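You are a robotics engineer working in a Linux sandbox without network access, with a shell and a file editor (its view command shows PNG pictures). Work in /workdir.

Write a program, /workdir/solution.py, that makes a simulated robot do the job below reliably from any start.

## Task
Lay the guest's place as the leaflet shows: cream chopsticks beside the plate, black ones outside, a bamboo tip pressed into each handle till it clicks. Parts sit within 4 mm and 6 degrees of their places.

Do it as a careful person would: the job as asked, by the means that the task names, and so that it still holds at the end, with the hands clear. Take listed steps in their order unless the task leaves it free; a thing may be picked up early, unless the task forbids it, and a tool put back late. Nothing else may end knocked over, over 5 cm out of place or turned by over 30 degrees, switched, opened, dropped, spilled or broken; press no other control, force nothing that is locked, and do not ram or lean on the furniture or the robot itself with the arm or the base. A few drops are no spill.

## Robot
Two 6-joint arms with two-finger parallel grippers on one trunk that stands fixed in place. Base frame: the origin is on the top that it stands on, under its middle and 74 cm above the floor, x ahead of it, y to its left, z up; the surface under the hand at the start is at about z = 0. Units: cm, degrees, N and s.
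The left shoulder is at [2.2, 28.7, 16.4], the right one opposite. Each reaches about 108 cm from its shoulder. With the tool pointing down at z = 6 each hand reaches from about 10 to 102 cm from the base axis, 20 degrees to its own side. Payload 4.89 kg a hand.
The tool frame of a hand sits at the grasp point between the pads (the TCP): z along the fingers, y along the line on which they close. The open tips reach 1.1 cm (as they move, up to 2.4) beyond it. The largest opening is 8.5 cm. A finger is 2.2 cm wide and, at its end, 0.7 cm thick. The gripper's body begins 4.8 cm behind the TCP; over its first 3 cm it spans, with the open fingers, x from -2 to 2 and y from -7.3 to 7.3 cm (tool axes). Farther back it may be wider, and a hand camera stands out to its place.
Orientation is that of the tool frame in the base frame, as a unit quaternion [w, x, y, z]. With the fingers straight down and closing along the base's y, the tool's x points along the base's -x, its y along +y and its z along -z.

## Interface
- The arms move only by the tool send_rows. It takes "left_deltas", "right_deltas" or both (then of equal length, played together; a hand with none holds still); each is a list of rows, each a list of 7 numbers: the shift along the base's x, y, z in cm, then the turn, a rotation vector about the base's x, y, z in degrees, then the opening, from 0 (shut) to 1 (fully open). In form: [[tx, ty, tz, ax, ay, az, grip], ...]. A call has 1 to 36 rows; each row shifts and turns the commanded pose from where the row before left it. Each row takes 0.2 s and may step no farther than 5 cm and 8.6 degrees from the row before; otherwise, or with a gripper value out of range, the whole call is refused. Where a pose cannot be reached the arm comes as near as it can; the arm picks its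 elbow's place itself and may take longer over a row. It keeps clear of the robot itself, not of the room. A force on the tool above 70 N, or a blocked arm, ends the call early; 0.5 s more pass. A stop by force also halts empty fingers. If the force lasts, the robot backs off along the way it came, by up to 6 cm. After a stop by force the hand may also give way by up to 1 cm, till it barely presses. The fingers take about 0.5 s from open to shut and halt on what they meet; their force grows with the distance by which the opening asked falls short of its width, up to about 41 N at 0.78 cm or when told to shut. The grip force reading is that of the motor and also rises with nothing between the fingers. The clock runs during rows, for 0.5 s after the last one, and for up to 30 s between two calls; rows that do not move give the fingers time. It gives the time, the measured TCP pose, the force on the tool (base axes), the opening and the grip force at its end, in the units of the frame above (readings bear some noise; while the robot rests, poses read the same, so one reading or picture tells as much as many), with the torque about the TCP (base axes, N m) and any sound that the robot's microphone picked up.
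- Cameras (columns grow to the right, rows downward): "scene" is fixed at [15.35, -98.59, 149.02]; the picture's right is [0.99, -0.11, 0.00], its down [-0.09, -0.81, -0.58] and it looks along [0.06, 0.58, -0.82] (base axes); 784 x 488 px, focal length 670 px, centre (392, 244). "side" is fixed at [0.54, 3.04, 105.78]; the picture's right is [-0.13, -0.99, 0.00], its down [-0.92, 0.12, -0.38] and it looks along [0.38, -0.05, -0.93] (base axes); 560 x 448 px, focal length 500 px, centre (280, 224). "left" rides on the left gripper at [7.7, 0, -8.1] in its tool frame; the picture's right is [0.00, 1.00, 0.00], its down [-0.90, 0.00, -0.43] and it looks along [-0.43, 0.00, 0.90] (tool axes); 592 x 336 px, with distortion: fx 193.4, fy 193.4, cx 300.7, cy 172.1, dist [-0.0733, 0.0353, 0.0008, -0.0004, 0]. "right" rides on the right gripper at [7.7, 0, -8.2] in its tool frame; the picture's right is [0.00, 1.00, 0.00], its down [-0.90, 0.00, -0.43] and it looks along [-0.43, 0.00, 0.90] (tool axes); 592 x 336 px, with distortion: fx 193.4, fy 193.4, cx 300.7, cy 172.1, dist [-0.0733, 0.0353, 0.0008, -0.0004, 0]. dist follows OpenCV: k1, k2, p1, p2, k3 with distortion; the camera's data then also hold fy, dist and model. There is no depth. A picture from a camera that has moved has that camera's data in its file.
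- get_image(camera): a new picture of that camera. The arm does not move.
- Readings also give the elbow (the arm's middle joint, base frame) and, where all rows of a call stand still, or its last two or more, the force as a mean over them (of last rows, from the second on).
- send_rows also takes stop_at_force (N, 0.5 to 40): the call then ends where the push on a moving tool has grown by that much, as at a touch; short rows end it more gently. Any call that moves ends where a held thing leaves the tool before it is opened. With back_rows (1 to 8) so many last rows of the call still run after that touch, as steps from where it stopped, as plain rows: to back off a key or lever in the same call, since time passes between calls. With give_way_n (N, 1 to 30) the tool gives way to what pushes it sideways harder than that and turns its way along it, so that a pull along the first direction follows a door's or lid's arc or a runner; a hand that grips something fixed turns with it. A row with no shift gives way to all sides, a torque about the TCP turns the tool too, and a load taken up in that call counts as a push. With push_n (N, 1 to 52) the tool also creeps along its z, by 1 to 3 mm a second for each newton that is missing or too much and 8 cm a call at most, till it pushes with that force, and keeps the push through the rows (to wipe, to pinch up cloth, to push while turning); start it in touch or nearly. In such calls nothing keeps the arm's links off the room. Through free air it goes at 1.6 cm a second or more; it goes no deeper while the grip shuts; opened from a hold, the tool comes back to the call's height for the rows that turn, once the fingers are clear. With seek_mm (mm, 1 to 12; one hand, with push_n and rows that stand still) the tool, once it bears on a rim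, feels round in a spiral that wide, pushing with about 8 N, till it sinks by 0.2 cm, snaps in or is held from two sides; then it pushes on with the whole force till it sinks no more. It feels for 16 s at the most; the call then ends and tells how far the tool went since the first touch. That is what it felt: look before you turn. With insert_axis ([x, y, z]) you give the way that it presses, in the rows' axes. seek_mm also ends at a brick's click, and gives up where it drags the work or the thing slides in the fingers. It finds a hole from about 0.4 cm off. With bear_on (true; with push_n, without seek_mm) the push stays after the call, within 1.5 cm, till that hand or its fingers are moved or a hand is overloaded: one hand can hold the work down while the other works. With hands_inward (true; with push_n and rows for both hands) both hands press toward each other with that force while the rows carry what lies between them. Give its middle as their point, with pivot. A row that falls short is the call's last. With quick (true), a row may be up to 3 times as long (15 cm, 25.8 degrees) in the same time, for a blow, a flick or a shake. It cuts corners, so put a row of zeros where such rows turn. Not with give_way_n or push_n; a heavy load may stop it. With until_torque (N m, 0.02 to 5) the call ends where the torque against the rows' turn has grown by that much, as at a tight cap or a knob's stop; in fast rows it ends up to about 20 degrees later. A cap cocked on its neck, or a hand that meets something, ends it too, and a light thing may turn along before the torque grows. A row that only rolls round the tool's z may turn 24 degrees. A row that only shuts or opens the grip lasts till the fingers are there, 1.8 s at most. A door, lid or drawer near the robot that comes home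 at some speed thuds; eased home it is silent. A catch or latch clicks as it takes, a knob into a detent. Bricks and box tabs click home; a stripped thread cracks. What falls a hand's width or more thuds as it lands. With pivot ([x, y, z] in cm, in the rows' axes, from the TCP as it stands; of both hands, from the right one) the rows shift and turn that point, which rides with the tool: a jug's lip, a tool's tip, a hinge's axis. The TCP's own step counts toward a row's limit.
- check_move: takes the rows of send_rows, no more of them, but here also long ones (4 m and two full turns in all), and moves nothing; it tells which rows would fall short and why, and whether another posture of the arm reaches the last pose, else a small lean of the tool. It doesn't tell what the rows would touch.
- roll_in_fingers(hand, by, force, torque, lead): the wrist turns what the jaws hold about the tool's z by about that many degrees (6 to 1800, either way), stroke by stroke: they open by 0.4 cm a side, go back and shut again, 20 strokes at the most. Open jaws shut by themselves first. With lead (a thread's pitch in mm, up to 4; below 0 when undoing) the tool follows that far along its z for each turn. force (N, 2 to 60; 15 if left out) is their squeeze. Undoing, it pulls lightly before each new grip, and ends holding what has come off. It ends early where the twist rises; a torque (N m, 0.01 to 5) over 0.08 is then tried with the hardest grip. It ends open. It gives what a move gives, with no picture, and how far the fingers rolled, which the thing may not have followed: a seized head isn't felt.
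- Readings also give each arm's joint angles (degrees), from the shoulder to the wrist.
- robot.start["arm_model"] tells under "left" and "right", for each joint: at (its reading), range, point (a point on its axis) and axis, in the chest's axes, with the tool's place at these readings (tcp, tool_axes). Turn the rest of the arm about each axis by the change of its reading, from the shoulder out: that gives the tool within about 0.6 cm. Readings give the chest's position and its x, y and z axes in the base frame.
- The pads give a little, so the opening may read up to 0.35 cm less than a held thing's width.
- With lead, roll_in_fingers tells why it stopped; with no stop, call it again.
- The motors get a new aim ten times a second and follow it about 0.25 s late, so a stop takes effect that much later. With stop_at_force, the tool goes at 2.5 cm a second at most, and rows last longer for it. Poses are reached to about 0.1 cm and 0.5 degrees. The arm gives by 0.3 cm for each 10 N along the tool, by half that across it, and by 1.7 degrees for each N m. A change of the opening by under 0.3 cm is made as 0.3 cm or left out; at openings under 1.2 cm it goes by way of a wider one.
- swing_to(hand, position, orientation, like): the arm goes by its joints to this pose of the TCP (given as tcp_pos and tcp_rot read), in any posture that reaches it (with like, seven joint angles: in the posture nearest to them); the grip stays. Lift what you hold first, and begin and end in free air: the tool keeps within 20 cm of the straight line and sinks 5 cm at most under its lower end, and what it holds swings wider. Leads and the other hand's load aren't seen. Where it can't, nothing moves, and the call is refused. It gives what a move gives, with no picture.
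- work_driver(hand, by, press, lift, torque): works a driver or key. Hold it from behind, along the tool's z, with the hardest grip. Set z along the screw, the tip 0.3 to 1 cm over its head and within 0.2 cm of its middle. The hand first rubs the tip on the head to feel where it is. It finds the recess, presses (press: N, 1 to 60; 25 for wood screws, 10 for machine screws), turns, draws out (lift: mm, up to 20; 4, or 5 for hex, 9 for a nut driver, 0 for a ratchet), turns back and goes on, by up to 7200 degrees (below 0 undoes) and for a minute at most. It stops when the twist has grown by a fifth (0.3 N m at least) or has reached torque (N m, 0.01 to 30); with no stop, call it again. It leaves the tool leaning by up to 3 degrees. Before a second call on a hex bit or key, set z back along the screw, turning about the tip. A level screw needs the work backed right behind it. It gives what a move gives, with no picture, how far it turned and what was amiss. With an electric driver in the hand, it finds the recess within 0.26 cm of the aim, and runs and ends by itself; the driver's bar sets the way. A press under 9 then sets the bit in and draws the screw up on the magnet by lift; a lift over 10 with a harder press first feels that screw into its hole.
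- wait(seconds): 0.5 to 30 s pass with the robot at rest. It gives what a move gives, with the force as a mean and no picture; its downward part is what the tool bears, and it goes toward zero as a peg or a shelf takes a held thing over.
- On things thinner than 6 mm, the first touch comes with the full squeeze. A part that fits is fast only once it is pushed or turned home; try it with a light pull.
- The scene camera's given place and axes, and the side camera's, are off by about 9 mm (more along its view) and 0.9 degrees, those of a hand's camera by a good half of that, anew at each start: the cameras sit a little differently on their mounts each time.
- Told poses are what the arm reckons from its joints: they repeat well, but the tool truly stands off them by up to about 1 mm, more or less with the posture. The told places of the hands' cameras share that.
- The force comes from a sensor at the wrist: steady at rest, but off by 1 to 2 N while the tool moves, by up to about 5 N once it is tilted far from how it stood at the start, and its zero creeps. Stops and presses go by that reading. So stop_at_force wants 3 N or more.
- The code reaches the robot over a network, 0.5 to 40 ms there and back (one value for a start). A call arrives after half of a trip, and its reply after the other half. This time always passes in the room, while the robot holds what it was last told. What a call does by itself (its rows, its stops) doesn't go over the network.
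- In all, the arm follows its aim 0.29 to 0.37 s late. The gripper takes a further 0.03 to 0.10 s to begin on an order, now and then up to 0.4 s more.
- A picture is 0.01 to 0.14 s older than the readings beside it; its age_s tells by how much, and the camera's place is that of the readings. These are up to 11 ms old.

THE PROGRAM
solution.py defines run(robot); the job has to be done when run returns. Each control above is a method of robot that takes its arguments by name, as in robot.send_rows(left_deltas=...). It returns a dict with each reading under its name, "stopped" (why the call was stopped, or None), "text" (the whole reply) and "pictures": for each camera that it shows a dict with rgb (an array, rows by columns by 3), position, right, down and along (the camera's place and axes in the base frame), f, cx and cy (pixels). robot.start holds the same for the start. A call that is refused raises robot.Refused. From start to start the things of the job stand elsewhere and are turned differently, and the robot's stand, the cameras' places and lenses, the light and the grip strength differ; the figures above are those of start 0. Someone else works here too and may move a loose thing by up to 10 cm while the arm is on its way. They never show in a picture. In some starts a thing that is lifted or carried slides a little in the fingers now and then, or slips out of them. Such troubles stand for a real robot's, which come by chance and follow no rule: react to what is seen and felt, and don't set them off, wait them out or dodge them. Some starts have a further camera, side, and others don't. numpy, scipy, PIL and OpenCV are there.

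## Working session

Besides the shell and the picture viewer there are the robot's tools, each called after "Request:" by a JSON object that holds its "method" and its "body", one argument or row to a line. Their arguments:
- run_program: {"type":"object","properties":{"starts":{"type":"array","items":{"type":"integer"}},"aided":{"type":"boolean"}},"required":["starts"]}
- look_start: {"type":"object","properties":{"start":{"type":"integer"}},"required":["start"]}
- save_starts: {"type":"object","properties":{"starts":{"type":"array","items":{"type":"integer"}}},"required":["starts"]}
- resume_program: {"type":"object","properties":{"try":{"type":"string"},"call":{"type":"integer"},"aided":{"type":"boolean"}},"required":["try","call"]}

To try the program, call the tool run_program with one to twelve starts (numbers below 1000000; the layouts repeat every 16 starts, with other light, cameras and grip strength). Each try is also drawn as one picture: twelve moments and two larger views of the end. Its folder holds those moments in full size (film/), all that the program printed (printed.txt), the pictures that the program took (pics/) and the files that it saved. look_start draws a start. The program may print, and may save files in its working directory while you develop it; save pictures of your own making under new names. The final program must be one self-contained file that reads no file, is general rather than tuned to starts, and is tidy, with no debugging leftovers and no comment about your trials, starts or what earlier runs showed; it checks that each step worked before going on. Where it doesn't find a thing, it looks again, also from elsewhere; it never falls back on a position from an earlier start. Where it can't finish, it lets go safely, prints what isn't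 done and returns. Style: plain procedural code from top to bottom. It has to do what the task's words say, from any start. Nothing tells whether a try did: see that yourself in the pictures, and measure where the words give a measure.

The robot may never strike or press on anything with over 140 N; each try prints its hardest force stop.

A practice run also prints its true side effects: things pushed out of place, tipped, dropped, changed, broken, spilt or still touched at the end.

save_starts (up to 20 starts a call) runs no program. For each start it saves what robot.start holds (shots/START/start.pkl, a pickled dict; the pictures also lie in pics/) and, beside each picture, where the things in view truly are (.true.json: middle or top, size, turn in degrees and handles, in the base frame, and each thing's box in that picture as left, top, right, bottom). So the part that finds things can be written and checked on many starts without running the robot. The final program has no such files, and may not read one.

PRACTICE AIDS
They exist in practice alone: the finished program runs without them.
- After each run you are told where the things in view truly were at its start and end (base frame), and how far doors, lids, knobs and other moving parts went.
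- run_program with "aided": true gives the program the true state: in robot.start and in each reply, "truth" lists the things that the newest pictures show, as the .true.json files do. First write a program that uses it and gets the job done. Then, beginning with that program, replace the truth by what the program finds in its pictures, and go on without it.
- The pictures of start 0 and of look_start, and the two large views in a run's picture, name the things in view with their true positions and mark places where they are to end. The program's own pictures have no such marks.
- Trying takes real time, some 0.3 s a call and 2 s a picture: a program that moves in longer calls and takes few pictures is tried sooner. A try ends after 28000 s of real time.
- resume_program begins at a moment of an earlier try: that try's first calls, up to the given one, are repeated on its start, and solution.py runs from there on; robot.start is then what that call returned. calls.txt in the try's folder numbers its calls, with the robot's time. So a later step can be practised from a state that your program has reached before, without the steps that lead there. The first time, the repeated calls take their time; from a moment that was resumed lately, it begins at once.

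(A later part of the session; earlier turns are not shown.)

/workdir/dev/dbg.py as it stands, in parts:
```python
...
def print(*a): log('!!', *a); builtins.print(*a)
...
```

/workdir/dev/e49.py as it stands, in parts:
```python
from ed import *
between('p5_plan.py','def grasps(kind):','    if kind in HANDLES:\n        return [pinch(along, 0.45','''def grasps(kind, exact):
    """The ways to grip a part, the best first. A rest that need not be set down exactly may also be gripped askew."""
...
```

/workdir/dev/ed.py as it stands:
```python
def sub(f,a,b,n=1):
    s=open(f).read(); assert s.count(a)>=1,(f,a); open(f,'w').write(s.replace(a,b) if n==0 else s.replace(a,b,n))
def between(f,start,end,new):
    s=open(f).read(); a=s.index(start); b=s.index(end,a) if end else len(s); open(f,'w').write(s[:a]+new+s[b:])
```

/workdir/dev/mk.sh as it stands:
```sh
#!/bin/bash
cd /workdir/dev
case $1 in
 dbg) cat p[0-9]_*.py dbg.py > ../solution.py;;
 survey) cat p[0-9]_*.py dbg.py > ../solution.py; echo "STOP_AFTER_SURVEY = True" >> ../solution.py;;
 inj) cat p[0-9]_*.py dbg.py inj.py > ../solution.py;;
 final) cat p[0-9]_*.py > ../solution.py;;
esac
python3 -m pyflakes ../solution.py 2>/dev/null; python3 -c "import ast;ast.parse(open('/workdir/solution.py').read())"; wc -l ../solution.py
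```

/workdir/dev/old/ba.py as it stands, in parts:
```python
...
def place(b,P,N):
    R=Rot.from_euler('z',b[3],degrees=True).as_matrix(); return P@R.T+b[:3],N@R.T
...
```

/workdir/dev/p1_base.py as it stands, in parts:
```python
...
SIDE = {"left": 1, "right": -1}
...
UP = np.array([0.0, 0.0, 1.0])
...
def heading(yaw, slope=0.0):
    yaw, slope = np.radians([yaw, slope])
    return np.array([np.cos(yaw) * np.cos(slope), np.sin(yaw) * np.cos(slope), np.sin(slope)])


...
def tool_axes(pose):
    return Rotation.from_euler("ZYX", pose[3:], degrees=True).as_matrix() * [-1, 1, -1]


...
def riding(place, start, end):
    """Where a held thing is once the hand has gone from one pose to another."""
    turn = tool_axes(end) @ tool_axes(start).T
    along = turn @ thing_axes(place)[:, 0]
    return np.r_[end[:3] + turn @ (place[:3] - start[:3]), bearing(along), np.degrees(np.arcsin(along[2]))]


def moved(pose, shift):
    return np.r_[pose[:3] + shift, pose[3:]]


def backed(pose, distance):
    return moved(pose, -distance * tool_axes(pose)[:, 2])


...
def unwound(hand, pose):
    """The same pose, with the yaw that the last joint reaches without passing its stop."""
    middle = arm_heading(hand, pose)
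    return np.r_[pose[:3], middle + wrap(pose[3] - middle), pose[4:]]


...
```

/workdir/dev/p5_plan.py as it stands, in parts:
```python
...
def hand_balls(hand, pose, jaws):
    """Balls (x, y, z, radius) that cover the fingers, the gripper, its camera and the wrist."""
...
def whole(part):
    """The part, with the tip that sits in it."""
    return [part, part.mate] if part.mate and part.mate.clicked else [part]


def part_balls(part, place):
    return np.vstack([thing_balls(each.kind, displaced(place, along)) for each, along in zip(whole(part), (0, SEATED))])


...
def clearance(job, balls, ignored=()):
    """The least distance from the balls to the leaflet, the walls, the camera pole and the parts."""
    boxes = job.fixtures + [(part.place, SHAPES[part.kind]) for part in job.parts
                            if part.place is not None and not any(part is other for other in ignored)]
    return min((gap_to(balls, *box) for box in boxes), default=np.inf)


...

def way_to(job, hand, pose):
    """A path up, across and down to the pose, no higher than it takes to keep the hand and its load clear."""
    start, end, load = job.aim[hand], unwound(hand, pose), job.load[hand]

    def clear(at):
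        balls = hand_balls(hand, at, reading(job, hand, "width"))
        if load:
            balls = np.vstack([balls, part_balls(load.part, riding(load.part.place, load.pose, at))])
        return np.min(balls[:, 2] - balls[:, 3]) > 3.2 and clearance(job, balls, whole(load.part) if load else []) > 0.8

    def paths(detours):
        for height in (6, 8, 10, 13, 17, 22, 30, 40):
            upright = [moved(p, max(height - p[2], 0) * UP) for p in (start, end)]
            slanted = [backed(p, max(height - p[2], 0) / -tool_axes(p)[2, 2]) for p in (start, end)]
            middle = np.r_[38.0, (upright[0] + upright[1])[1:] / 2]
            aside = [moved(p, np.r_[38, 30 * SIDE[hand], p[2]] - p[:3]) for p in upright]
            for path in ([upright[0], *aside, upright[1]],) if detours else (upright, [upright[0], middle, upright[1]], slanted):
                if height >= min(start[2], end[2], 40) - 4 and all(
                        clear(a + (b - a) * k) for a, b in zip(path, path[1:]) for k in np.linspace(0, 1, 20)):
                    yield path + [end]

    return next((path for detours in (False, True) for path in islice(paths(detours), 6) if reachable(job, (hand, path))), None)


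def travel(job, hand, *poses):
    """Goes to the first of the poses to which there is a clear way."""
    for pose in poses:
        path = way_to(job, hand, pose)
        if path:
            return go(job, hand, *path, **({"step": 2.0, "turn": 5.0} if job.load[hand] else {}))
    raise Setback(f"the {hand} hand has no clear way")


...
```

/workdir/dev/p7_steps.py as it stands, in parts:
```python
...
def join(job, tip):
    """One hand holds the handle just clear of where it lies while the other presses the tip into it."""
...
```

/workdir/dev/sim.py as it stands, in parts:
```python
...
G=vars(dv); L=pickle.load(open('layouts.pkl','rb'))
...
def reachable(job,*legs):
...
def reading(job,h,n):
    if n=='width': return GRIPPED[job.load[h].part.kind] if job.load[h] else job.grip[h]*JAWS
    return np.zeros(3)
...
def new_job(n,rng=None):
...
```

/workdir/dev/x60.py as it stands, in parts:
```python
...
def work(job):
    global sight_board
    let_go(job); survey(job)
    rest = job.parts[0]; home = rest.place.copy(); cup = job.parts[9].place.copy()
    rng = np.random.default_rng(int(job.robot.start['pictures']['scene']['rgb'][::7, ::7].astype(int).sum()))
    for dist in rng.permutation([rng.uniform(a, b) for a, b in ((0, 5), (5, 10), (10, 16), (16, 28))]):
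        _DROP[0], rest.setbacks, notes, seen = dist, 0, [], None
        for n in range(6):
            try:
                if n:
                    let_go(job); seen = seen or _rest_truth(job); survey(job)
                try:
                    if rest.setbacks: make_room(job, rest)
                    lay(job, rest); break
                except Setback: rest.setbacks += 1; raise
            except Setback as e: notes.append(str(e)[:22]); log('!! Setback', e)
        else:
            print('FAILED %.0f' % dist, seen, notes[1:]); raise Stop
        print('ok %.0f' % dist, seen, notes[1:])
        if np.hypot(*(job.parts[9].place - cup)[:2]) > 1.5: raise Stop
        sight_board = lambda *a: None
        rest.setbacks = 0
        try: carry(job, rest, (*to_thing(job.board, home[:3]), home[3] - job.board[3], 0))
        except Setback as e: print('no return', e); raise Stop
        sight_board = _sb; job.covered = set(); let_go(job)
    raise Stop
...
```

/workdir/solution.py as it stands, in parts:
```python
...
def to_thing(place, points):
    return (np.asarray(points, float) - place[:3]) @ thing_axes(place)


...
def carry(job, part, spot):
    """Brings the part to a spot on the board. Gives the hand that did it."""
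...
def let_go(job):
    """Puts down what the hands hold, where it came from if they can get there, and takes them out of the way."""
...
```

Request:
{"method": "run_program", "body": {
  "starts": [48,49,51,52,53,58],
  "aided": true
}}

```text
start 48: the program ran to its end; ended at 1071 s after 757 calls; force stops 0; side effects: none; picture: runs/043_start48/film.png
truly, at the start (base frame, cm): lacquer place board middle [30.2, 3.4, 0.7], turned -86.0 degrees; chopstick rest middle [26.2, 43.2, 1.4], turned -93.0 degrees; bone plate middle [43.0, 39.0, 1.7], turned -93.0 degrees; handleless cup middle [30.4, 32.0, 3.1], turned -93.0 degrees; cream chopstick handle middle [25.9, -22.2, 2.2], turned -87.0 degrees; cream chopstick handle middle [26.2, -27.2, 2.2], turned -87.0 degrees; black chopstick handle middle [26.4, -32.2, 2.2], turned -87.0 degrees; black chopstick handle middle [26.7, -37.2, 2.2], turned -87.0 degrees; bamboo tip middle [41.0, -21.5, 2.0], turned -87.0 degrees; bamboo tip middle [41.2, -26.5, 2.0], turned -87.0 degrees; bamboo tip middle [41.5, -31.4, 2.0], turned -87.0 degrees; bamboo tip middle [41.7, -36.5, 2.0], turned -87.0 degrees; place setting leaflet middle [58.6, 3.5, 13.3], turned -90.0 degrees; china tray middle [37.0, 39.4, 0.7], turned -93.0 degrees; chopstick tray middle [32.2, -29.4, 1.1], turned -87.0 degrees
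truly, at the end (base frame, cm): lacquer place board middle [29.9, 3.5, 0.7], turned -86.0 degrees; chopstick rest middle [24.8, 31.2, 2.4], turned -65.0 degrees; bone plate middle [43.0, 39.0, 1.7], turned -93.0 degrees; handleless cup middle [30.4, 32.0, 3.1], turned -93.0 degrees; cream chopstick handle middle [25.9, -22.2, 2.2], turned -87.0 degrees; cream chopstick handle middle [26.2, -27.2, 2.2], turned -87.0 degrees; black chopstick handle middle [26.4, -32.2, 2.2], turned -87.0 degrees; black chopstick handle middle [26.7, -37.2, 2.2], turned -87.0 degrees; bamboo tip middle [41.0, -21.5, 2.0], turned -87.0 degrees; bamboo tip middle [41.2, -26.5, 2.0], turned -87.0 degrees; bamboo tip middle [41.5, -31.4, 2.0], turned -87.0 degrees; bamboo tip middle [41.7, -36.5, 2.0], turned -87.0 degrees; chopstick tray middle [32.2, -29.4, 1.1], turned -87.0 degrees; china tray middle [37.0, 39.4, 0.7], turned -93.0 degrees; red napkin middle [51.5, -83.9, 2.3], its own corners [[47.6, -81.2, 0.1], [51.3, -93.6, 0.1], [55.8, -82.3, 3.9], [54.8, -72.1, 0.4]], 18% lying open
ok 4 ([27.0, 39.9, 1.4], -93.0, 0) []
FAILED 11 ([24.8, 31.2, 2.4], -65.0, 90) ['not found: chopstick r', 'not found: chopstick r', 'not found: chopstick r', 'not found: chopstick r', 'not found: chopstick r']
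calls {'send_rows': 295, 'check_move': 255, 'get_image': 207} real 2290 cpu 306

start 49: the program ran to its end; ended at 434 s after 278 calls; force stops 0; side effects: none; picture: runs/043_start49/film.png
truly, at the start (base frame, cm): lacquer place board middle [30.3, -0.5, 0.7], turned -13.0 degrees; chopstick rest middle [28.5, 39.3, 1.4], turned -97.0 degrees; bone plate middle [45.0, 34.1, 1.7], turned -97.0 degrees; handleless cup middle [31.9, 27.8, 3.1], turned -97.0 degrees; cream chopstick handle middle [30.0, -24.7, 2.2], turned -88.0 degrees; cream chopstick handle middle [30.1, -29.7, 2.2], turned -88.0 degrees; black chopstick handle middle [30.3, -34.7, 2.2], turned -88.0 degrees; black chopstick handle middle [30.4, -39.7, 2.2], turned -88.0 degrees; bamboo tip middle [45.1, -24.4, 2.0], turned -88.0 degrees; bamboo tip middle [45.2, -29.4, 2.0], turned -88.0 degrees; bamboo tip middle [45.4, -34.3, 2.0], turned -89.0 degrees; bamboo tip middle [45.5, -39.4, 2.0], turned -88.0 degrees; place setting leaflet middle [64.0, -3.4, 13.3], turned -89.0 degrees; chopstick tray middle [36.2, -32.1, 1.1], turned -88.0 degrees; china tray middle [39.0, 34.9, 0.7], turned -97.0 degrees
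truly, at the end (base frame, cm): lacquer place board middle [30.2, -0.5, 0.7], turned -12.0 degrees; chopstick rest middle [39.4, 3.1, 1.9], turned -12.0 degrees; bone plate middle [44.1, 36.3, 1.7], turned -102.0 degrees; handleless cup middle [30.6, 31.3, 3.1], turned -102.0 degrees; cream chopstick handle middle [30.0, -24.7, 2.2], turned -88.0 degrees; cream chopstick handle middle [30.1, -29.7, 2.2], turned -88.0 degrees; black chopstick handle middle [30.3, -34.7, 2.2], turned -88.0 degrees; black chopstick handle middle [30.4, -39.7, 2.2], turned -88.0 degrees; bamboo tip middle [45.1, -24.4, 2.0], turned -88.0 degrees; bamboo tip middle [45.2, -29.4, 2.0], turned -88.0 degrees; bamboo tip middle [45.4, -34.3, 2.0], turned -89.0 degrees; bamboo tip middle [45.5, -39.4, 2.0], turned -88.0 degrees; place setting leaflet middle [64.0, -3.4, 13.3], turned -89.0 degrees; china tray middle [38.3, 37.7, 0.7], turned -102.0 degrees; chopstick tray middle [36.2, -32.1, 1.1], turned -88.0 degrees
ok 20 ([32.2, 21.5, 0.9], -13.0, 0) []
ok 8 ([29.6, 44.8, 1.4], -98.0, 0) []
calls {'send_rows': 140, 'check_move': 80, 'get_image': 58} real 799 cpu 52

start 51: the program ran to its end; ended at 868 s after 634 calls; force stops 0; side effects: cv rest is still touched; picture: runs/043_start51/film.png
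truly, at the start (base frame, cm): lacquer place board middle [32.2, 3.7, 0.7], turned -91.0 degrees; chopstick rest middle [24.0, 40.5, 1.4], turned -84.0 degrees; bone plate middle [41.2, 39.0, 1.7], turned -84.0 degrees; handleless cup middle [29.8, 30.1, 3.1], turned -84.0 degrees; cream chopstick handle middle [24.8, -21.6, 2.2], turned -90.0 degrees; cream chopstick handle middle [24.9, -26.6, 2.2], turned -90.0 degrees; black chopstick handle middle [24.9, -31.6, 2.2], turned -90.0 degrees; black chopstick handle middle [24.9, -36.6, 2.2], turned -90.0 degrees; bamboo tip middle [39.9, -21.6, 2.0], turned -89.0 degrees; bamboo tip middle [40.0, -26.6, 2.0], turned -89.0 degrees; bamboo tip middle [40.0, -31.5, 2.0], turned -90.0 degrees; bamboo tip middle [40.0, -36.6, 2.0], turned -89.0 degrees; place setting leaflet middle [60.8, -0.1, 13.3], turned -89.0 degrees; chopstick tray middle [30.8, -29.1, 1.1], turned -90.0 degrees
truly, at the end (base frame, cm): lacquer place board middle [32.2, 3.7, 0.7], turned -91.0 degrees; chopstick rest middle [25.4, 31.6, 2.0], turned -94.0 degrees; bone plate middle [41.2, 39.0, 1.7], turned -84.0 degrees; handleless cup middle [37.3, 10.5, 3.6], turned -86.0 degrees; cream chopstick handle middle [24.8, -21.6, 2.2], turned -90.0 degrees; cream chopstick handle middle [24.9, -26.6, 2.2], turned -90.0 degrees; black chopstick handle middle [24.9, -31.6, 2.2], turned -90.0 degrees; black chopstick handle middle [24.9, -36.6, 2.2], turned -90.0 degrees; bamboo tip middle [39.9, -21.6, 2.0], turned -89.0 degrees; bamboo tip middle [40.0, -26.6, 2.0], turned -89.0 degrees; bamboo tip middle [40.0, -31.5, 2.0], turned -90.0 degrees; bamboo tip middle [40.0, -36.6, 2.0], turned -89.0 degrees; china tray middle [35.2, 38.4, 0.7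], turned -84.0 degrees; place setting leaflet middle [60.8, -0.1, 13.3], turned -89.0 degrees
ok 5 ([25.3, 36.2, 1.4], -85.0, 0) []
FAILED 11 ([25.5, 31.5, 2.0], -93.0, 91) ['the fingers did not ge', 'the fingers did not ge', 'not found: chopstick r', 'not found: chopstick r', 'the fingers did not ge']
calls {'send_rows': 269, 'check_move': 208, 'get_image': 157} real 1782 cpu 176

start 52: the program ran to its end; ended at 738 s after 548 calls; force stops 0; side effects: cv rest is still touched; picture: runs/043_start52/film.png
truly, at the start (base frame, cm): lacquer place board middle [31.0, 4.3, 0.7], turned -92.0 degrees; chopstick rest middle [23.6, 42.5, 1.4], turned -91.0 degrees; bone plate middle [40.6, 39.0, 1.7], turned -91.0 degrees; handleless cup middle [28.3, 31.4, 3.1], turned -91.0 degrees; cream chopstick handle middle [26.3, -20.2, 2.2], turned -92.0 degrees; cream chopstick handle middle [26.2, -25.2, 2.2], turned -92.0 degrees; black chopstick handle middle [26.0, -30.2, 2.2], turned -92.0 degrees; black chopstick handle middle [25.8, -35.2, 2.2], turned -92.0 degrees; bamboo tip middle [41.4, -20.8, 2.0], turned -92.0 degrees; bamboo tip middle [41.2, -25.8, 2.0], turned -92.0 degrees; bamboo tip middle [41.1, -30.7, 2.0], turned -92.0 degrees; bamboo tip middle [40.9, -35.8, 2.0], turned -92.0 degrees; place setting leaflet middle [61.1, -0.7, 13.3], turned -90.0 degrees; china tray middle [34.6, 39.1, 0.7], turned -91.0 degrees; chopstick tray middle [32.0, -27.9, 1.1], turned -92.0 degrees
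truly, at the end (base frame, cm): lacquer place board middle [31.0, 4.3, 0.7], turned -92.0 degrees; chopstick rest middle [23.0, 30.3, 2.2], turned -74.0 degrees; bone plate middle [40.6, 39.0, 1.7], turned -91.0 degrees; handleless cup middle [36.2, 11.0, 3.6], turned -91.0 degrees; cream chopstick handle middle [26.3, -20.2, 2.2], turned -92.0 degrees; cream chopstick handle middle [26.2, -25.2, 2.2], turned -92.0 degrees; black chopstick handle middle [26.0, -30.2, 2.2], turned -92.0 degrees; black chopstick handle middle [25.8, -35.2, 2.2], turned -92.0 degrees; bamboo tip middle [41.4, -20.8, 2.0], turned -92.0 degrees; bamboo tip middle [41.2, -25.8, 2.0], turned -92.0 degrees; bamboo tip middle [41.1, -30.7, 2.0], turned -92.0 degrees; bamboo tip middle [40.9, -35.8, 2.0], turned -92.0 degrees; china tray middle [34.6, 39.1, 0.7], turned -91.0 degrees; hot pot leaflet middle [62.9, -12.0, 89.3], turned -90.0 degrees
ok 24 ([29.5, 20.1, 1.9], -92.0, 0) []
FAILED 13 ([23.1, 30.2, 2.2], -70.0, 90) ['the fingers did not ge', 'the fingers did not ge', 'the fingers did not ge', 'the fingers did not ge', 'the fingers did not ge']
calls {'send_rows': 240, 'check_move': 183, 'get_image': 125} real 1377 cpu 98

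start 53: the program ran to its end; ended at 568 s after 465 calls; force stops 0; side effects: cv rest is still touched; picture: runs/043_start53/film.png
truly, at the start (base frame, cm): lacquer place board middle [33.0, 2.5, 0.7], turned -91.0 degrees; chopstick rest middle [20.5, 37.2, 1.4], turned -87.0 degrees; bone plate middle [37.6, 34.9, 1.7], turned -87.0 degrees; handleless cup middle [25.9, 26.5, 3.1], turned -87.0 degrees; cream chopstick handle middle [27.1, -21.0, 2.2], turned -90.0 degrees; cream chopstick handle middle [27.1, -26.0, 2.2], turned -90.0 degrees; black chopstick handle middle [27.1, -31.0, 2.2], turned -90.0 degrees; black chopstick handle middle [27.1, -36.0, 2.2], turned -90.0 degrees; bamboo tip middle [42.3, -21.0, 2.0], turned -90.0 degrees; bamboo tip middle [42.3, -26.0, 2.0], turned -90.0 degrees; bamboo tip middle [42.3, -31.0, 2.0], turned -90.0 degrees; bamboo tip middle [42.3, -36.0, 2.0], turned -90.0 degrees; place setting leaflet middle [61.0, 1.5, 13.3], turned -90.0 degrees; china tray middle [31.6, 34.6, 0.7], turned -87.0 degrees; chopstick tray middle [33.1, -28.5, 1.1], turned -90.0 degrees
truly, at the end (base frame, cm): lacquer place board middle [33.0, 2.5, 0.7], turned -91.0 degrees; chopstick rest middle [20.5, 31.6, 1.6], turned -101.0 degrees; bone plate middle [37.6, 34.9, 1.7], turned -87.0 degrees; handleless cup middle [38.0, 9.3, 3.6], turned -89.0 degrees; cream chopstick handle middle [27.1, -21.0, 2.2], turned -90.0 degrees; cream chopstick handle middle [27.1, -26.0, 2.2], turned -90.0 degrees; black chopstick handle middle [27.1, -31.0, 2.2], turned -90.0 degrees; black chopstick handle middle [27.1, -36.0, 2.2], turned -90.0 degrees; bamboo tip middle [42.3, -21.0, 2.0], turned -90.0 degrees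; bamboo tip middle [42.3, -26.0, 2.0], turned -90.0 degrees; bamboo tip middle [42.3, -31.0, 2.0], turned -90.0 degrees; bamboo tip middle [42.3, -36.0, 2.0], turned -90.0 degrees; china tray middle [31.6, 34.6, 0.7], turned -87.0 degrees
FAILED 8 ([20.7, 31.5, 1.6], -97.0, 90) ['the fingers did not ge', 'the fingers did not ge', 'the fingers did not ge', 'the fingers did not ge', 'the fingers did not ge']
calls {'send_rows': 191, 'check_move': 166, 'get_image': 108} real 1066 cpu 81

start 58: the program ran to its end; ended at 875 s after 642 calls; force stops 0; side effects: none; picture: runs/043_start58/film.png
truly, at the start (base frame, cm): lacquer place board middle [35.1, -1.6, 0.7], turned -95.0 degrees; chopstick rest middle [24.6, 35.2, 1.4], turned -91.0 degrees; bone plate middle [41.5, 31.6, 1.7], turned -91.0 degrees; handleless cup middle [29.2, 24.1, 3.1], turned -91.0 degrees; cream chopstick handle middle [32.1, -26.0, 2.2], turned -90.0 degrees; cream chopstick handle middle [32.1, -31.0, 2.2], turned -90.0 degrees; black chopstick handle middle [32.1, -36.0, 2.2], turned -90.0 degrees; black chopstick handle middle [32.1, -41.0, 2.2], turned -90.0 degrees; bamboo tip middle [47.3, -26.0, 2.0], turned -90.0 degrees; bamboo tip middle [47.3, -31.0, 2.0], turned -90.0 degrees; bamboo tip middle [47.3, -36.0, 2.0], turned -90.0 degrees; bamboo tip middle [47.3, -41.0, 2.0], turned -90.0 degrees; place setting leaflet middle [66.4, 1.4, 13.3], turned -89.0 degrees; chopstick tray middle [38.1, -33.5, 1.1], turned -90.0 degrees
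truly, at the end (base frame, cm): lacquer place board middle [35.1, -1.6, 0.7], turned -95.0 degrees; chopstick rest middle [28.2, 24.0, 6.6], turned -89.0 degrees; bone plate middle [41.5, 31.6, 1.7], turned -91.0 degrees; handleless cup middle [29.2, 24.1, 3.1], turned -91.0 degrees; cream chopstick handle middle [32.1, -26.0, 2.2], turned -90.0 degrees; cream chopstick handle middle [32.1, -31.0, 2.2], turned -90.0 degrees; black chopstick handle middle [32.1, -36.0, 2.2], turned -90.0 degrees; black chopstick handle middle [32.1, -41.0, 2.2], turned -90.0 degrees; bamboo tip middle [47.3, -31.0, 2.0], turned -90.0 degrees; bamboo tip middle [47.3, -36.0, 2.0], turned -90.0 degrees; bamboo tip middle [47.3, -41.0, 2.0], turned -90.0 degrees; chopstick tray middle [38.1, -33.5, 1.1], turned -90.0 degrees; china tray middle [35.5, 31.7, 0.7], turned -91.0 degrees; red napkin middle [56.5, -88.9, 2.3], its own corners [[52.6, -86.2, 0.1], [56.3, -98.6, 0.1], [60.8, -87.3, 3.9], [59.8, -77.1, 0.4]], 18% lying open
FAILED 14 ([28.2, 24.0, 6.6], -89.0, 0) ['not found: chopstick r', 'not found: chopstick r', 'not found: chopstick r', 'not found: chopstick r', 'not found: chopstick r']
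calls {'send_rows': 232, 'check_move': 223, 'get_image': 187} real 1847 cpu 304
```

```bash
cd /workdir/dev; cp p5_plan.py bak/p5_plan_v6.py; python3 - <<'E'
from ed import *
s=open('p5_plan.py').read()
a=s.index('def way_to('); b=s.index('def travel(')
new='''def free_at(job, hand, pose, beside):
    """Whether the hand and its load are in free air at the pose; if asked, the load must be beside tall things, not over them."""
    balls, load = hand_balls(hand, pose, reading(job, hand, "width")), job.load[hand]
    held = whole(load.part) if load else []
    if load:
        cargo = part_balls(load.part, riding(load.part.place, load.pose, pose))
        if beside and clearance(job, np.minimum(cargo, [np.inf, np.inf, 4.5, np.inf]), held) < 0.3:
            return False
        balls = np.vstack([balls, cargo])
    return np.min(balls[:, 2] - balls[:, 3]) > 3.2 and clearance(job, balls, held) > 0.8


def paths(job, hand, end, style):
    """Yields the free paths up, across and down to the pose, the lowest first. By style, they take a load round
    tall things (first along its own length, if need be), go straight, or make a detour by the hand's own side."""
    start, load = job.aim[hand], job.load[hand]
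    for height in (6, 8, 10, 13, 17, 22, 30, 40):
        rise, fall = (moved(pose, max(height - pose[2], 0) * UP) for pose in (start, end))
        if style == "detour":
            ways = [[rise, *(moved(pose, np.r_[38, 30 * SIDE[hand], pose[2]] - pose[:3]) for pose in (rise, fall)), fall]]
        else:
            slanted = [backed(pose, max(height - pose[2], 0) / -tool_axes(pose)[2, 2]) for pose in (start, end)]
            ways = [[rise, fall], [rise, np.r_[38.0, (rise + fall)[1:] / 2], fall], slanted]
        if style == "round":
            along = heading(load.part.place[3])
            ways.append([rise, moved(rise, 20 * along * np.sign(along @ (end - start)[:3])), fall])
        for way in ways if height >= min(start[2], end[2], 40) - 4 else ():
            if all(free_at(job, hand, pose, style == "round") for leg in zip(way, way[1:]) for pose in np.linspace(*leg, 20)):
                yield way + [end]


'''
s=s[:a]+new+s[b:]
open('p5_plan.py','w').write(s)
sub('p5_plan.py','''    for pose in poses:
        path = way_to(job, hand, pose)
        if path:
            return go(job, hand, *path, **({"step": 2.0, "turn": 5.0} if job.load[hand] else {}))
''','''    loaded = job.load[hand] is not None
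    for pose in poses:
        for style in ["round"] * loaded + ["straight", "detour"]:
            for path in islice(paths(job, hand, unwound(hand, pose), style), 6):
                if reachable(job, (hand, path)):
                    return go(job, hand, *path, **({"step": 2.0, "turn": 5.0} if loaded else {}))
''')
E
grep -n "way_to" p*.py dbg.py sim*.py; cat > t57.py <<'E'
from sim import *
_p=G['paths']; _g=G['go']; LAST=[None]
def paths(job,hand,end,style):
    for p in _p(job,hand,end,style): LAST[0]=(style,len(p),p); yield p
def go(job,h,*poses,**o):
    if o.get('step')==2.0: job.out.append(f'{job.load[h].part.kind[:2]}:{LAST[0][0][0]}{LAST[0][1]}z{poses[0][2]:.0f}')
    _g(job,h,*poses,**o)
G.update(paths=paths,go=go)
def one(n):
    job=new_job(n); job.out=[]; t=time.process_time()
    try:
        for part in job.parts: (G['join'] if part.kind=='tip' else G['lay'])(job,part); part.done=True
    except Setback as e: job.out.append(f'FAIL {e}')
    return f'{n} {" ".join(job.out)} {job.notes[:1]} cpu {time.process_time()-t:.0f}'
with mp.Pool(2) as p:
    for r in p.imap(one,range(16)): print(r)
E
python3 t57.py
```

```text
0 re:r4z10 cr:r3z8 cr:r3z8 bl:r3z8 bl:r3z8 ti:r3z6 ti:r3z6 ti:r3z6 ti:r3z6 cu:r3z8 pl:r3z10 [] cpu 8
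1 re:r4z10 cr:r3z8 cr:r3z8 bl:r3z8 bl:r3z8 ti:r3z8 ti:r3z8 ti:r3z8 ti:r3z8 cu:r3z8 pl:s3z10 [] cpu 9
2 re:r4z10 cr:r3z8 cr:r3z8 bl:r3z8 bl:r3z8 ti:r3z6 ti:r3z6 ti:r3z6 ti:r3z6 cu:r3z8 pl:r3z10 [] cpu 8
3 re:r4z10 cr:r3z8 cr:r3z8 bl:r3z8 bl:r3z8 ti:r3z6 ti:r3z6 ti:r3z6 ti:r3z6 cu:r3z8 pl:r3z10 [] cpu 8
4 re:r4z10 cr:r3z8 cr:r3z8 bl:r3z8 bl:r3z8 ti:r3z6 ti:r3z6 ti:r3z6 ti:r3z6 cu:r3z8 pl:r3z10 [] cpu 8
5 re:r4z10 cr:r3z8 cr:r3z8 bl:r3z8 bl:r3z8 ti:r3z6 ti:r3z6 ti:r3z6 ti:r3z6 cu:r3z8 pl:r3z10 [] cpu 8
6 re:r4z10 cr:r3z8 cr:r3z8 bl:r3z8 bl:r3z8 ti:r3z6 ti:r3z6 ti:r3z6 ti:r3z6 cu:r3z8 pl:r4z8 [] cpu 8
7 re:r3z10 cr:r3z8 cr:r3z8 bl:r3z8 bl:r3z8 ti:r3z6 ti:r4z6 ti:r4z6 ti:r4z6 cu:r3z8 pl:r3z8 [] cpu 8
8 re:r4z10 cr:r3z8 cr:r3z8 bl:r3z8 bl:r3z8 ti:r3z6 ti:r3z6 ti:r3z6 ti:r3z6 cu:r3z8 pl:r3z8 [] cpu 8
9 re:r4z10 cr:r3z8 cr:r3z8 bl:r3z8 bl:r3z8 ti:r3z6 ti:r3z6 ti:r3z6 ti:r3z6 cu:r3z8 pl:r3z8 [] cpu 7
10 re:r4z10 cr:r3z8 cr:r3z8 bl:r3z8 bl:r3z8 ti:r3z6 ti:r3z6 ti:r3z6 ti:r3z6 cu:r3z8 pl:r3z10 [] cpu 8
11 re:r4z10 cr:r3z8 cr:r3z8 bl:r3z8 bl:r3z8 ti:r3z6 ti:r3z6 ti:r3z6 ti:r3z6 cu:r3z8 pl:r3z10 [] cpu 8
12 re:r4z10 cr:r3z8 cr:r3z8 bl:r3z8 bl:r3z8 ti:r3z6 ti:r3z6 ti:r3z6 ti:r3z6 cu:r3z8 pl:r3z10 [] cpu 8
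13 re:r4z10 cr:r3z8 cr:r3z8 bl:r3z8 bl:r3z8 ti:r3z6 ti:r3z6 ti:r3z6 ti:r3z6 cu:r3z8 pl:r3z8 [] cpu 8
14 re:r3z10 cr:r3z8 cr:r3z8 bl:r3z8 bl:r3z8 ti:r3z6 ti:r3z8 ti:r3z8 ti:r3z8 cu:r4z8 pl:r3z8 [] cpu 9
15 re:r4z10 cr:r3z8 cr:r3z8 bl:r3z8 bl:r3z8 ti:r3z8 ti:r3z6 ti:r3z6 ti:r3z6 cu:r3z8 pl:r3z10 [] cpu 7
```

```bash
cd /workdir/dev; sed -i 's/for a, b in ((0, 5), (5, 10), (10, 16), (16, 28))/for a, b in ((3, 9), (9, 14), (14, 20), (20, 28), (28, 42))/; s/for n in range(6):/for n in range(5):/' x60.py; python3 - <<'E'
from ed import *
sub('x60.py',"        if np.hypot(*(job.parts[9].place - cup)[:2]) > 1.5: raise Stop\n","""        if np.hypot(*(job.parts[9].place - cup)[:2]) > 12:
            sight_board = lambda *a: None
            try: carry(job, job.parts[9], (*to_thing(job.board, cup[:3]), 0, 0))
            except Setback as e: print('no cup return', e); raise Stop
""")
sub('x60.py',"seen, notes[1:]); raise Stop","seen, notes[1:]); let_go(job); raise Stop")
E
./mk.sh dbg; cat x60.py >> ../solution.py
```

```text
1428 ../solution.py
```

Request:
{"method": "run_program", "body": {
  "starts": [48,55,51,52,53,58],
  "aided": true
}}

```text
start 48: the program ran to its end; ended at 1435 s after 937 calls; force stops 0; side effects: none; picture: runs/044_start48/film.png
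truly, at the start (base frame, cm): lacquer place board middle [30.2, 3.4, 0.7], turned -86.0 degrees; chopstick rest middle [26.2, 43.2, 1.4], turned -93.0 degrees; bone plate middle [43.0, 39.0, 1.7], turned -93.0 degrees; handleless cup middle [30.4, 32.0, 3.1], turned -93.0 degrees; cream chopstick handle middle [25.9, -22.2, 2.2], turned -87.0 degrees; cream chopstick handle middle [26.2, -27.2, 2.2], turned -87.0 degrees; black chopstick handle middle [26.4, -32.2, 2.2], turned -87.0 degrees; black chopstick handle middle [26.7, -37.2, 2.2], turned -87.0 degrees; bamboo tip middle [41.0, -21.5, 2.0], turned -87.0 degrees; bamboo tip middle [41.2, -26.5, 2.0], turned -87.0 degrees; bamboo tip middle [41.5, -31.4, 2.0], turned -87.0 degrees; bamboo tip middle [41.7, -36.5, 2.0], turned -87.0 degrees; place setting leaflet middle [58.6, 3.5, 13.3], turned -90.0 degrees; china tray middle [37.0, 39.4, 0.7], turned -93.0 degrees; chopstick tray middle [32.2, -29.4, 1.1], turned -87.0 degrees
truly, at the end (base frame, cm): lacquer place board middle [29.9, 3.6, 0.7], turned -87.0 degrees; chopstick rest middle [29.7, 26.0, 4.4], turned -81.0 degrees; bone plate middle [22.1, 10.1, 2.2], turned -61.0 degrees; handleless cup middle [30.4, 32.0, 3.1], turned -88.0 degrees; cream chopstick handle middle [25.9, -22.2, 2.2], turned -87.0 degrees; cream chopstick handle middle [26.2, -27.2, 2.2], turned -87.0 degrees; black chopstick handle middle [26.4, -32.2, 2.2], turned -87.0 degrees; black chopstick handle middle [26.7, -37.2, 2.2], turned -87.0 degrees; bamboo tip middle [41.0, -21.5, 2.0], turned -87.0 degrees; bamboo tip middle [41.2, -26.5, 2.0], turned -87.0 degrees; bamboo tip middle [41.5, -31.4, 2.0], turned -87.0 degrees; bamboo tip middle [41.7, -36.5, 2.0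], turned -87.0 degrees; china tray middle [37.0, 39.4, 0.7], turned -93.0 degrees; red napkin middle [51.5, -83.9, 2.3], its own corners [[47.6, -81.2, 0.1], [51.3, -93.6, 0.1], [55.8, -82.3, 3.9], [54.8, -72.1, 0.4]], 18% lying open; chopstick tray middle [32.2, -29.4, 1.1], turned -87.0 degrees
ok 21 ([25.2, 24.1, 2.1], -93.0, 2) []
ok 6 ([32.7, 44.5, 1.4], -95.0, 0) ['dropped']
ok 29 ([32.0, 15.2, 1.9], -89.0, 0) []
FAILED 19 ([29.7, 26.0, 4.4], -81.0, 36) ['not found: chopstick r', 'not found: chopstick r', 'not found: chopstick r', 'not found: chopstick r']
calls {'send_rows': 412, 'check_move': 300, 'get_image': 225} real 3039 cpu 308

start 55: the program ran to its end; ended at 940 s after 599 calls; force stops 0; side effects: none; picture: runs/044_start55/film.png
truly, at the start (base frame, cm): lacquer place board middle [31.0, 9.2, 0.7], turned 169.0 degrees; chopstick rest middle [26.2, 46.3, 1.4], turned -94.0 degrees; bone plate middle [42.9, 41.9, 1.7], turned -94.0 degrees; handleless cup middle [30.2, 35.0, 3.1], turned -94.0 degrees; cream chopstick handle middle [30.1, -16.1, 2.2], turned -87.0 degrees; cream chopstick handle middle [30.4, -21.1, 2.2], turned -87.0 degrees; black chopstick handle middle [30.6, -26.1, 2.2], turned -87.0 degrees; black chopstick handle middle [30.9, -31.1, 2.2], turned -87.0 degrees; bamboo tip middle [45.2, -15.4, 2.0], turned -87.0 degrees; bamboo tip middle [45.5, -20.4, 2.0], turned -87.0 degrees; bamboo tip middle [45.7, -25.3, 2.0], turned -87.0 degrees; bamboo tip middle [46.0, -30.4, 2.0], turned -87.0 degrees; place setting leaflet middle [65.6, 11.0, 13.3], turned -94.0 degrees; chopstick tray middle [36.4, -23.3, 1.1], turned -87.0 degrees; china tray middle [36.9, 42.3, 0.7], turned -94.0 degrees
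truly, at the end (base frame, cm): lacquer place board middle [30.8, 9.3, 0.7], turned 168.0 degrees; chopstick rest middle [26.2, 46.4, 1.4], turned 86.0 degrees; bone plate middle [42.9, 41.9, 1.7], turned -94.0 degrees; handleless cup middle [30.2, 35.0, 3.1], turned -94.0 degrees; cream chopstick handle middle [30.1, -16.1, 2.2], turned -87.0 degrees; cream chopstick handle middle [30.4, -21.1, 2.2], turned -87.0 degrees; black chopstick handle middle [30.6, -26.1, 2.2], turned -87.0 degrees; black chopstick handle middle [30.9, -31.1, 2.2], turned -87.0 degrees; bamboo tip middle [45.2, -15.4, 2.0], turned -87.0 degrees; bamboo tip middle [45.5, -20.4, 2.0], turned -87.0 degrees; bamboo tip middle [45.7, -25.3, 2.0], turned -87.0 degrees; bamboo tip middle [46.0, -30.4, 2.0], turned -87.0 degrees; china tray middle [36.9, 42.3, 0.7], turned -94.0 degrees; red napkin middle [56.5, -78.9, 2.3], its own corners [[52.6, -76.2, 0.1], [56.3, -88.6, 0.1], [60.8, -77.3, 3.9], [59.8, -67.1, 0.4]], 18% lying open
ok 36 ([23.9, 8.8, 1.9], -17.0, 0) []
ok 14 ([25.1, 33.1, 2.0], -70.0, 6) []
ok 4 ([26.0, 44.3, 1.4], 90.0, 0) []
ok 17 ([25.1, 29.9, 2.2], -94.0, 2) []
ok 25 ([23.2, 21.4, 1.9], 139.0, 0) []
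calls {'send_rows': 315, 'check_move': 168, 'get_image': 116} real 2188 cpu 81

start 51: the program ran to its end; ended at 1204 s after 860 calls; force stops 0; side effects: none; picture: runs/044_start51/film.png
truly, at the start (base frame, cm): lacquer place board middle [32.2, 3.7, 0.7], turned -91.0 degrees; chopstick rest middle [24.0, 40.5, 1.4], turned -84.0 degrees; bone plate middle [41.2, 39.0, 1.7], turned -84.0 degrees; handleless cup middle [29.8, 30.1, 3.1], turned -84.0 degrees; cream chopstick handle middle [24.8, -21.6, 2.2], turned -90.0 degrees; cream chopstick handle middle [24.9, -26.6, 2.2], turned -90.0 degrees; black chopstick handle middle [24.9, -31.6, 2.2], turned -90.0 degrees; black chopstick handle middle [24.9, -36.6, 2.2], turned -90.0 degrees; bamboo tip middle [39.9, -21.6, 2.0], turned -89.0 degrees; bamboo tip middle [40.0, -26.6, 2.0], turned -89.0 degrees; bamboo tip middle [40.0, -31.5, 2.0], turned -90.0 degrees; bamboo tip middle [40.0, -36.6, 2.0], turned -89.0 degrees; place setting leaflet middle [60.8, -0.1, 13.3], turned -89.0 degrees; chopstick tray middle [30.8, -29.1, 1.1], turned -90.0 degrees
truly, at the end (base frame, cm): lacquer place board middle [32.2, 3.7, 0.7], turned -91.0 degrees; chopstick rest middle [26.2, 18.6, 2.1], turned -103.0 degrees; bone plate middle [41.2, 39.0, 1.7], turned -84.0 degrees; handleless cup middle [37.2, 10.6, 3.6], turned -79.0 degrees; cream chopstick handle middle [24.8, -21.6, 2.2], turned -90.0 degrees; cream chopstick handle middle [24.9, -26.6, 2.2], turned -90.0 degrees; black chopstick handle middle [24.9, -31.6, 2.2], turned -90.0 degrees; black chopstick handle middle [24.9, -36.6, 2.2], turned -90.0 degrees; bamboo tip middle [39.9, -21.6, 2.0], turned -89.0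 degrees; bamboo tip middle [40.0, -26.6, 2.0], turned -89.0 degrees; bamboo tip middle [40.0, -31.5, 2.0], turned -90.0 degrees; bamboo tip middle [40.0, -36.6, 2.0], turned -89.0 degrees; china tray middle [35.2, 38.4, 0.7], turned -84.0 degrees; red napkin middle [51.5, -83.8, 2.3], its own corners [[47.6, -81.2, 0.1], [51.3, -93.6, 0.1], [55.9, -82.3, 3.9], [54.9, -72.1, 0.4]], 18% lying open; chopstick tray middle [30.8, -29.1, 1.1], turned -90.0 degrees
ok 34 ([31.8, 8.0, 1.9], -90.0, 0) []
ok 15 ([25.0, 29.0, 1.9], -84.0, 5) []
ok 8 ([24.6, 33.0, 1.4], -84.0, 0) ['no hand can take the c']
ok 12 ([25.0, 31.2, 1.8], -84.0, 4) []
FAILED 23 ([26.5, 18.5, 2.1], -100.0, 90) ['the fingers did not ge', 'the fingers did not ge', 'the fingers did not ge', 'the fingers did not ge']
calls {'send_rows': 420, 'check_move': 277, 'get_image': 163} real 2619 cpu 92

start 52: the program ran to its end; ended at 997 s after 607 calls; force stops 0; side effects: none; picture: runs/044_start52/film.png
truly, at the start (base frame, cm): lacquer place board middle [31.0, 4.3, 0.7], turned -92.0 degrees; chopstick rest middle [23.6, 42.5, 1.4], turned -91.0 degrees; bone plate middle [40.6, 39.0, 1.7], turned -91.0 degrees; handleless cup middle [28.3, 31.4, 3.1], turned -91.0 degrees; cream chopstick handle middle [26.3, -20.2, 2.2], turned -92.0 degrees; cream chopstick handle middle [26.2, -25.2, 2.2], turned -92.0 degrees; black chopstick handle middle [26.0, -30.2, 2.2], turned -92.0 degrees; black chopstick handle middle [25.8, -35.2, 2.2], turned -92.0 degrees; bamboo tip middle [41.4, -20.8, 2.0], turned -92.0 degrees; bamboo tip middle [41.2, -25.8, 2.0], turned -92.0 degrees; bamboo tip middle [41.1, -30.7, 2.0], turned -92.0 degrees; bamboo tip middle [40.9, -35.8, 2.0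], turned -92.0 degrees; place setting leaflet middle [61.1, -0.7, 13.3], turned -90.0 degrees; china tray middle [34.6, 39.1, 0.7], turned -91.0 degrees; chopstick tray middle [32.0, -27.9, 1.1], turned -92.0 degrees
truly, at the end (base frame, cm): lacquer place board middle [31.1, 4.2, 0.7], turned -93.0 degrees; chopstick rest middle [23.7, 42.5, 1.4], turned -91.0 degrees; bone plate middle [40.6, 39.0, 1.7], turned -91.0 degrees; handleless cup middle [28.3, 31.4, 3.1], turned -91.0 degrees; cream chopstick handle middle [26.3, -20.2, 2.2], turned -92.0 degrees; cream chopstick handle middle [26.2, -25.2, 2.2], turned -92.0 degrees; black chopstick handle middle [26.0, -30.2, 2.2], turned -92.0 degrees; black chopstick handle middle [25.8, -35.2, 2.2], turned -92.0 degrees; bamboo tip middle [41.4, -20.8, 2.0], turned -92.0 degrees; bamboo tip middle [41.2, -25.8, 2.0], turned -92.0 degrees; bamboo tip middle [41.1, -30.7, 2.0], turned -92.0 degrees; bamboo tip middle [40.9, -35.8, 2.0], turned -92.0 degrees; china tray middle [34.6, 39.1, 0.7], turned -91.0 degrees; red napkin middle [51.5, -83.9, 2.3], its own corners [[47.6, -81.2, 0.1], [51.3, -93.6, 0.1], [55.8, -82.3, 3.9], [54.8, -72.1, 0.4]], 18% lying open
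ok 31 ([27.4, 14.1, 1.9], -91.0, 0) []
ok 25 ([24.8, 19.0, 1.9], -91.0, 0) []
ok 3 ([23.7, 41.0, 1.4], -91.0, 0) []
ok 10 ([23.6, 33.1, 1.8], -91.0, 4) []
ok 17 ([23.7, 26.7, 2.2], -92.0, 3) []
calls {'send_rows': 318, 'check_move': 173, 'get_image': 116} real 2256 cpu 82

start 53: the program ran to its end; ended at 1268 s after 1013 calls; force stops 0; side effects: none; picture: runs/044_start53/film.png
truly, at the start (base frame, cm): lacquer place board middle [33.0, 2.5, 0.7], turned -91.0 degrees; chopstick rest middle [20.5, 37.2, 1.4], turned -87.0 degrees; bone plate middle [37.6, 34.9, 1.7], turned -87.0 degrees; handleless cup middle [25.9, 26.5, 3.1], turned -87.0 degrees; cream chopstick handle middle [27.1, -21.0, 2.2], turned -90.0 degrees; cream chopstick handle middle [27.1, -26.0, 2.2], turned -90.0 degrees; black chopstick handle middle [27.1, -31.0, 2.2], turned -90.0 degrees; black chopstick handle middle [27.1, -36.0, 2.2], turned -90.0 degrees; bamboo tip middle [42.3, -21.0, 2.0], turned -90.0 degrees; bamboo tip middle [42.3, -26.0, 2.0], turned -90.0 degrees; bamboo tip middle [42.3, -31.0, 2.0], turned -90.0 degrees; bamboo tip middle [42.3, -36.0, 2.0], turned -90.0 degrees; place setting leaflet middle [61.0, 1.5, 13.3], turned -90.0 degrees; china tray middle [31.6, 34.6, 0.7], turned -87.0 degrees; chopstick tray middle [33.1, -28.5, 1.1], turned -90.0 degrees
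truly, at the end (base frame, cm): lacquer place board middle [33.0, 2.6, 0.7], turned -92.0 degrees; chopstick rest middle [20.5, 37.2, 1.4], turned -87.0 degrees; bone plate middle [37.6, 34.9, 1.7], turned -87.0 degrees; handleless cup middle [25.8, 26.5, 3.1], turned -92.0 degrees; cream chopstick handle middle [27.1, -21.0, 2.2], turned -90.0 degrees; cream chopstick handle middle [27.1, -26.0, 2.2], turned -90.0 degrees; black chopstick handle middle [27.1, -31.0, 2.2], turned -90.0 degrees; black chopstick handle middle [27.1, -36.0, 2.2], turned -90.0 degrees; bamboo tip middle [42.3, -21.0, 2.0], turned -90.0 degrees; bamboo tip middle [42.3, -26.0, 2.0], turned -90.0 degrees; bamboo tip middle [42.3, -31.0, 2.0], turned -90.0 degrees; bamboo tip middle [42.3, -36.0, 2.0], turned -90.0 degrees; china tray middle [31.6, 34.6, 0.7], turned -87.0 degrees; red napkin middle [51.5, -83.9, 2.3], its own corners [[47.6, -81.2, 0.1], [51.3, -93.6, 0.1], [55.8, -82.3, 3.9], [54.8, -72.1, 0.4]], 18% lying open; chopstick tray middle [33.1, -28.5, 1.1], turned -90.0 degrees
ok 19 ([21.4, 19.1, 2.1], -87.0, 2) []
ok 8 ([20.9, 30.8, 1.4], -87.0, 0) []
ok 26 ([24.9, 12.7, 1.9], -94.0, 0) ['the right hand did not']
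ok 12 ([20.9, 27.4, 1.8], -87.0, 4) ['the right hand did not']
ok 40 ([32.6, 1.8, 1.9], -91.0, 0) []
calls {'send_rows': 440, 'check_move': 395, 'get_image': 178} real 2724 cpu 143

start 58: the program ran to its end; ended at 623 s after 438 calls; force stops 0; side effects: none; picture: runs/044_start58/film.png
truly, at the start (base frame, cm): lacquer place board middle [35.1, -1.6, 0.7], turned -95.0 degrees; chopstick rest middle [24.6, 35.2, 1.4], turned -91.0 degrees; bone plate middle [41.5, 31.6, 1.7], turned -91.0 degrees; handleless cup middle [29.2, 24.1, 3.1], turned -91.0 degrees; cream chopstick handle middle [32.1, -26.0, 2.2], turned -90.0 degrees; cream chopstick handle middle [32.1, -31.0, 2.2], turned -90.0 degrees; black chopstick handle middle [32.1, -36.0, 2.2], turned -90.0 degrees; black chopstick handle middle [32.1, -41.0, 2.2], turned -90.0 degrees; bamboo tip middle [47.3, -26.0, 2.0], turned -90.0 degrees; bamboo tip middle [47.3, -31.0, 2.0], turned -90.0 degrees; bamboo tip middle [47.3, -36.0, 2.0], turned -90.0 degrees; bamboo tip middle [47.3, -41.0, 2.0], turned -90.0 degrees; place setting leaflet middle [66.4, 1.4, 13.3], turned -89.0 degrees; chopstick tray middle [38.1, -33.5, 1.1], turned -90.0 degrees
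truly, at the end (base frame, cm): lacquer place board middle [35.1, -1.6, 0.7], turned -95.0 degrees; chopstick rest middle [38.1, -7.7, 2.2], turned -95.0 degrees; bone plate middle [41.5, 31.6, 1.7], turned -91.0 degrees; handleless cup middle [29.2, 24.1, 3.1], turned -91.0 degrees; cream chopstick handle middle [32.1, -26.0, 2.2], turned -90.0 degrees; cream chopstick handle middle [32.1, -31.0, 2.2], turned -90.0 degrees; black chopstick handle middle [32.1, -36.0, 2.2], turned -90.0 degrees; black chopstick handle middle [32.1, -41.0, 2.2], turned -90.0 degrees; bamboo tip middle [47.3, -26.0, 2.0], turned -90.0 degrees; bamboo tip middle [47.3, -31.0, 2.0], turned -90.0 degrees; bamboo tip middle [47.3, -36.0, 2.0], turned -90.0 degrees; bamboo tip middle [47.3, -41.0, 2.0], turned -90.0 degrees; place setting leaflet middle [66.4, 1.4, 13.3], turned -89.0 degrees; chopstick tray middle [38.1, -33.5, 1.1], turned -90.0 degrees; china tray middle [35.5, 31.7, 0.7], turned -91.0 degrees
ok 37 ([32.4, 2.0, 1.9], -88.0, 0) []
ok 18 ([24.1, 19.4, 2.2], -91.0, 3) []
ok 22 ([24.4, 15.5, 2.1], -90.0, 2) ['the right hand did not']
no return the right hand did not arrive (stopped in row 6 (right hand): the held thing left the tool; the commanded pose is now the measured one)
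calls {'send_rows': 212, 'check_move': 137, 'get_image': 89} real 1419 cpu 66
```

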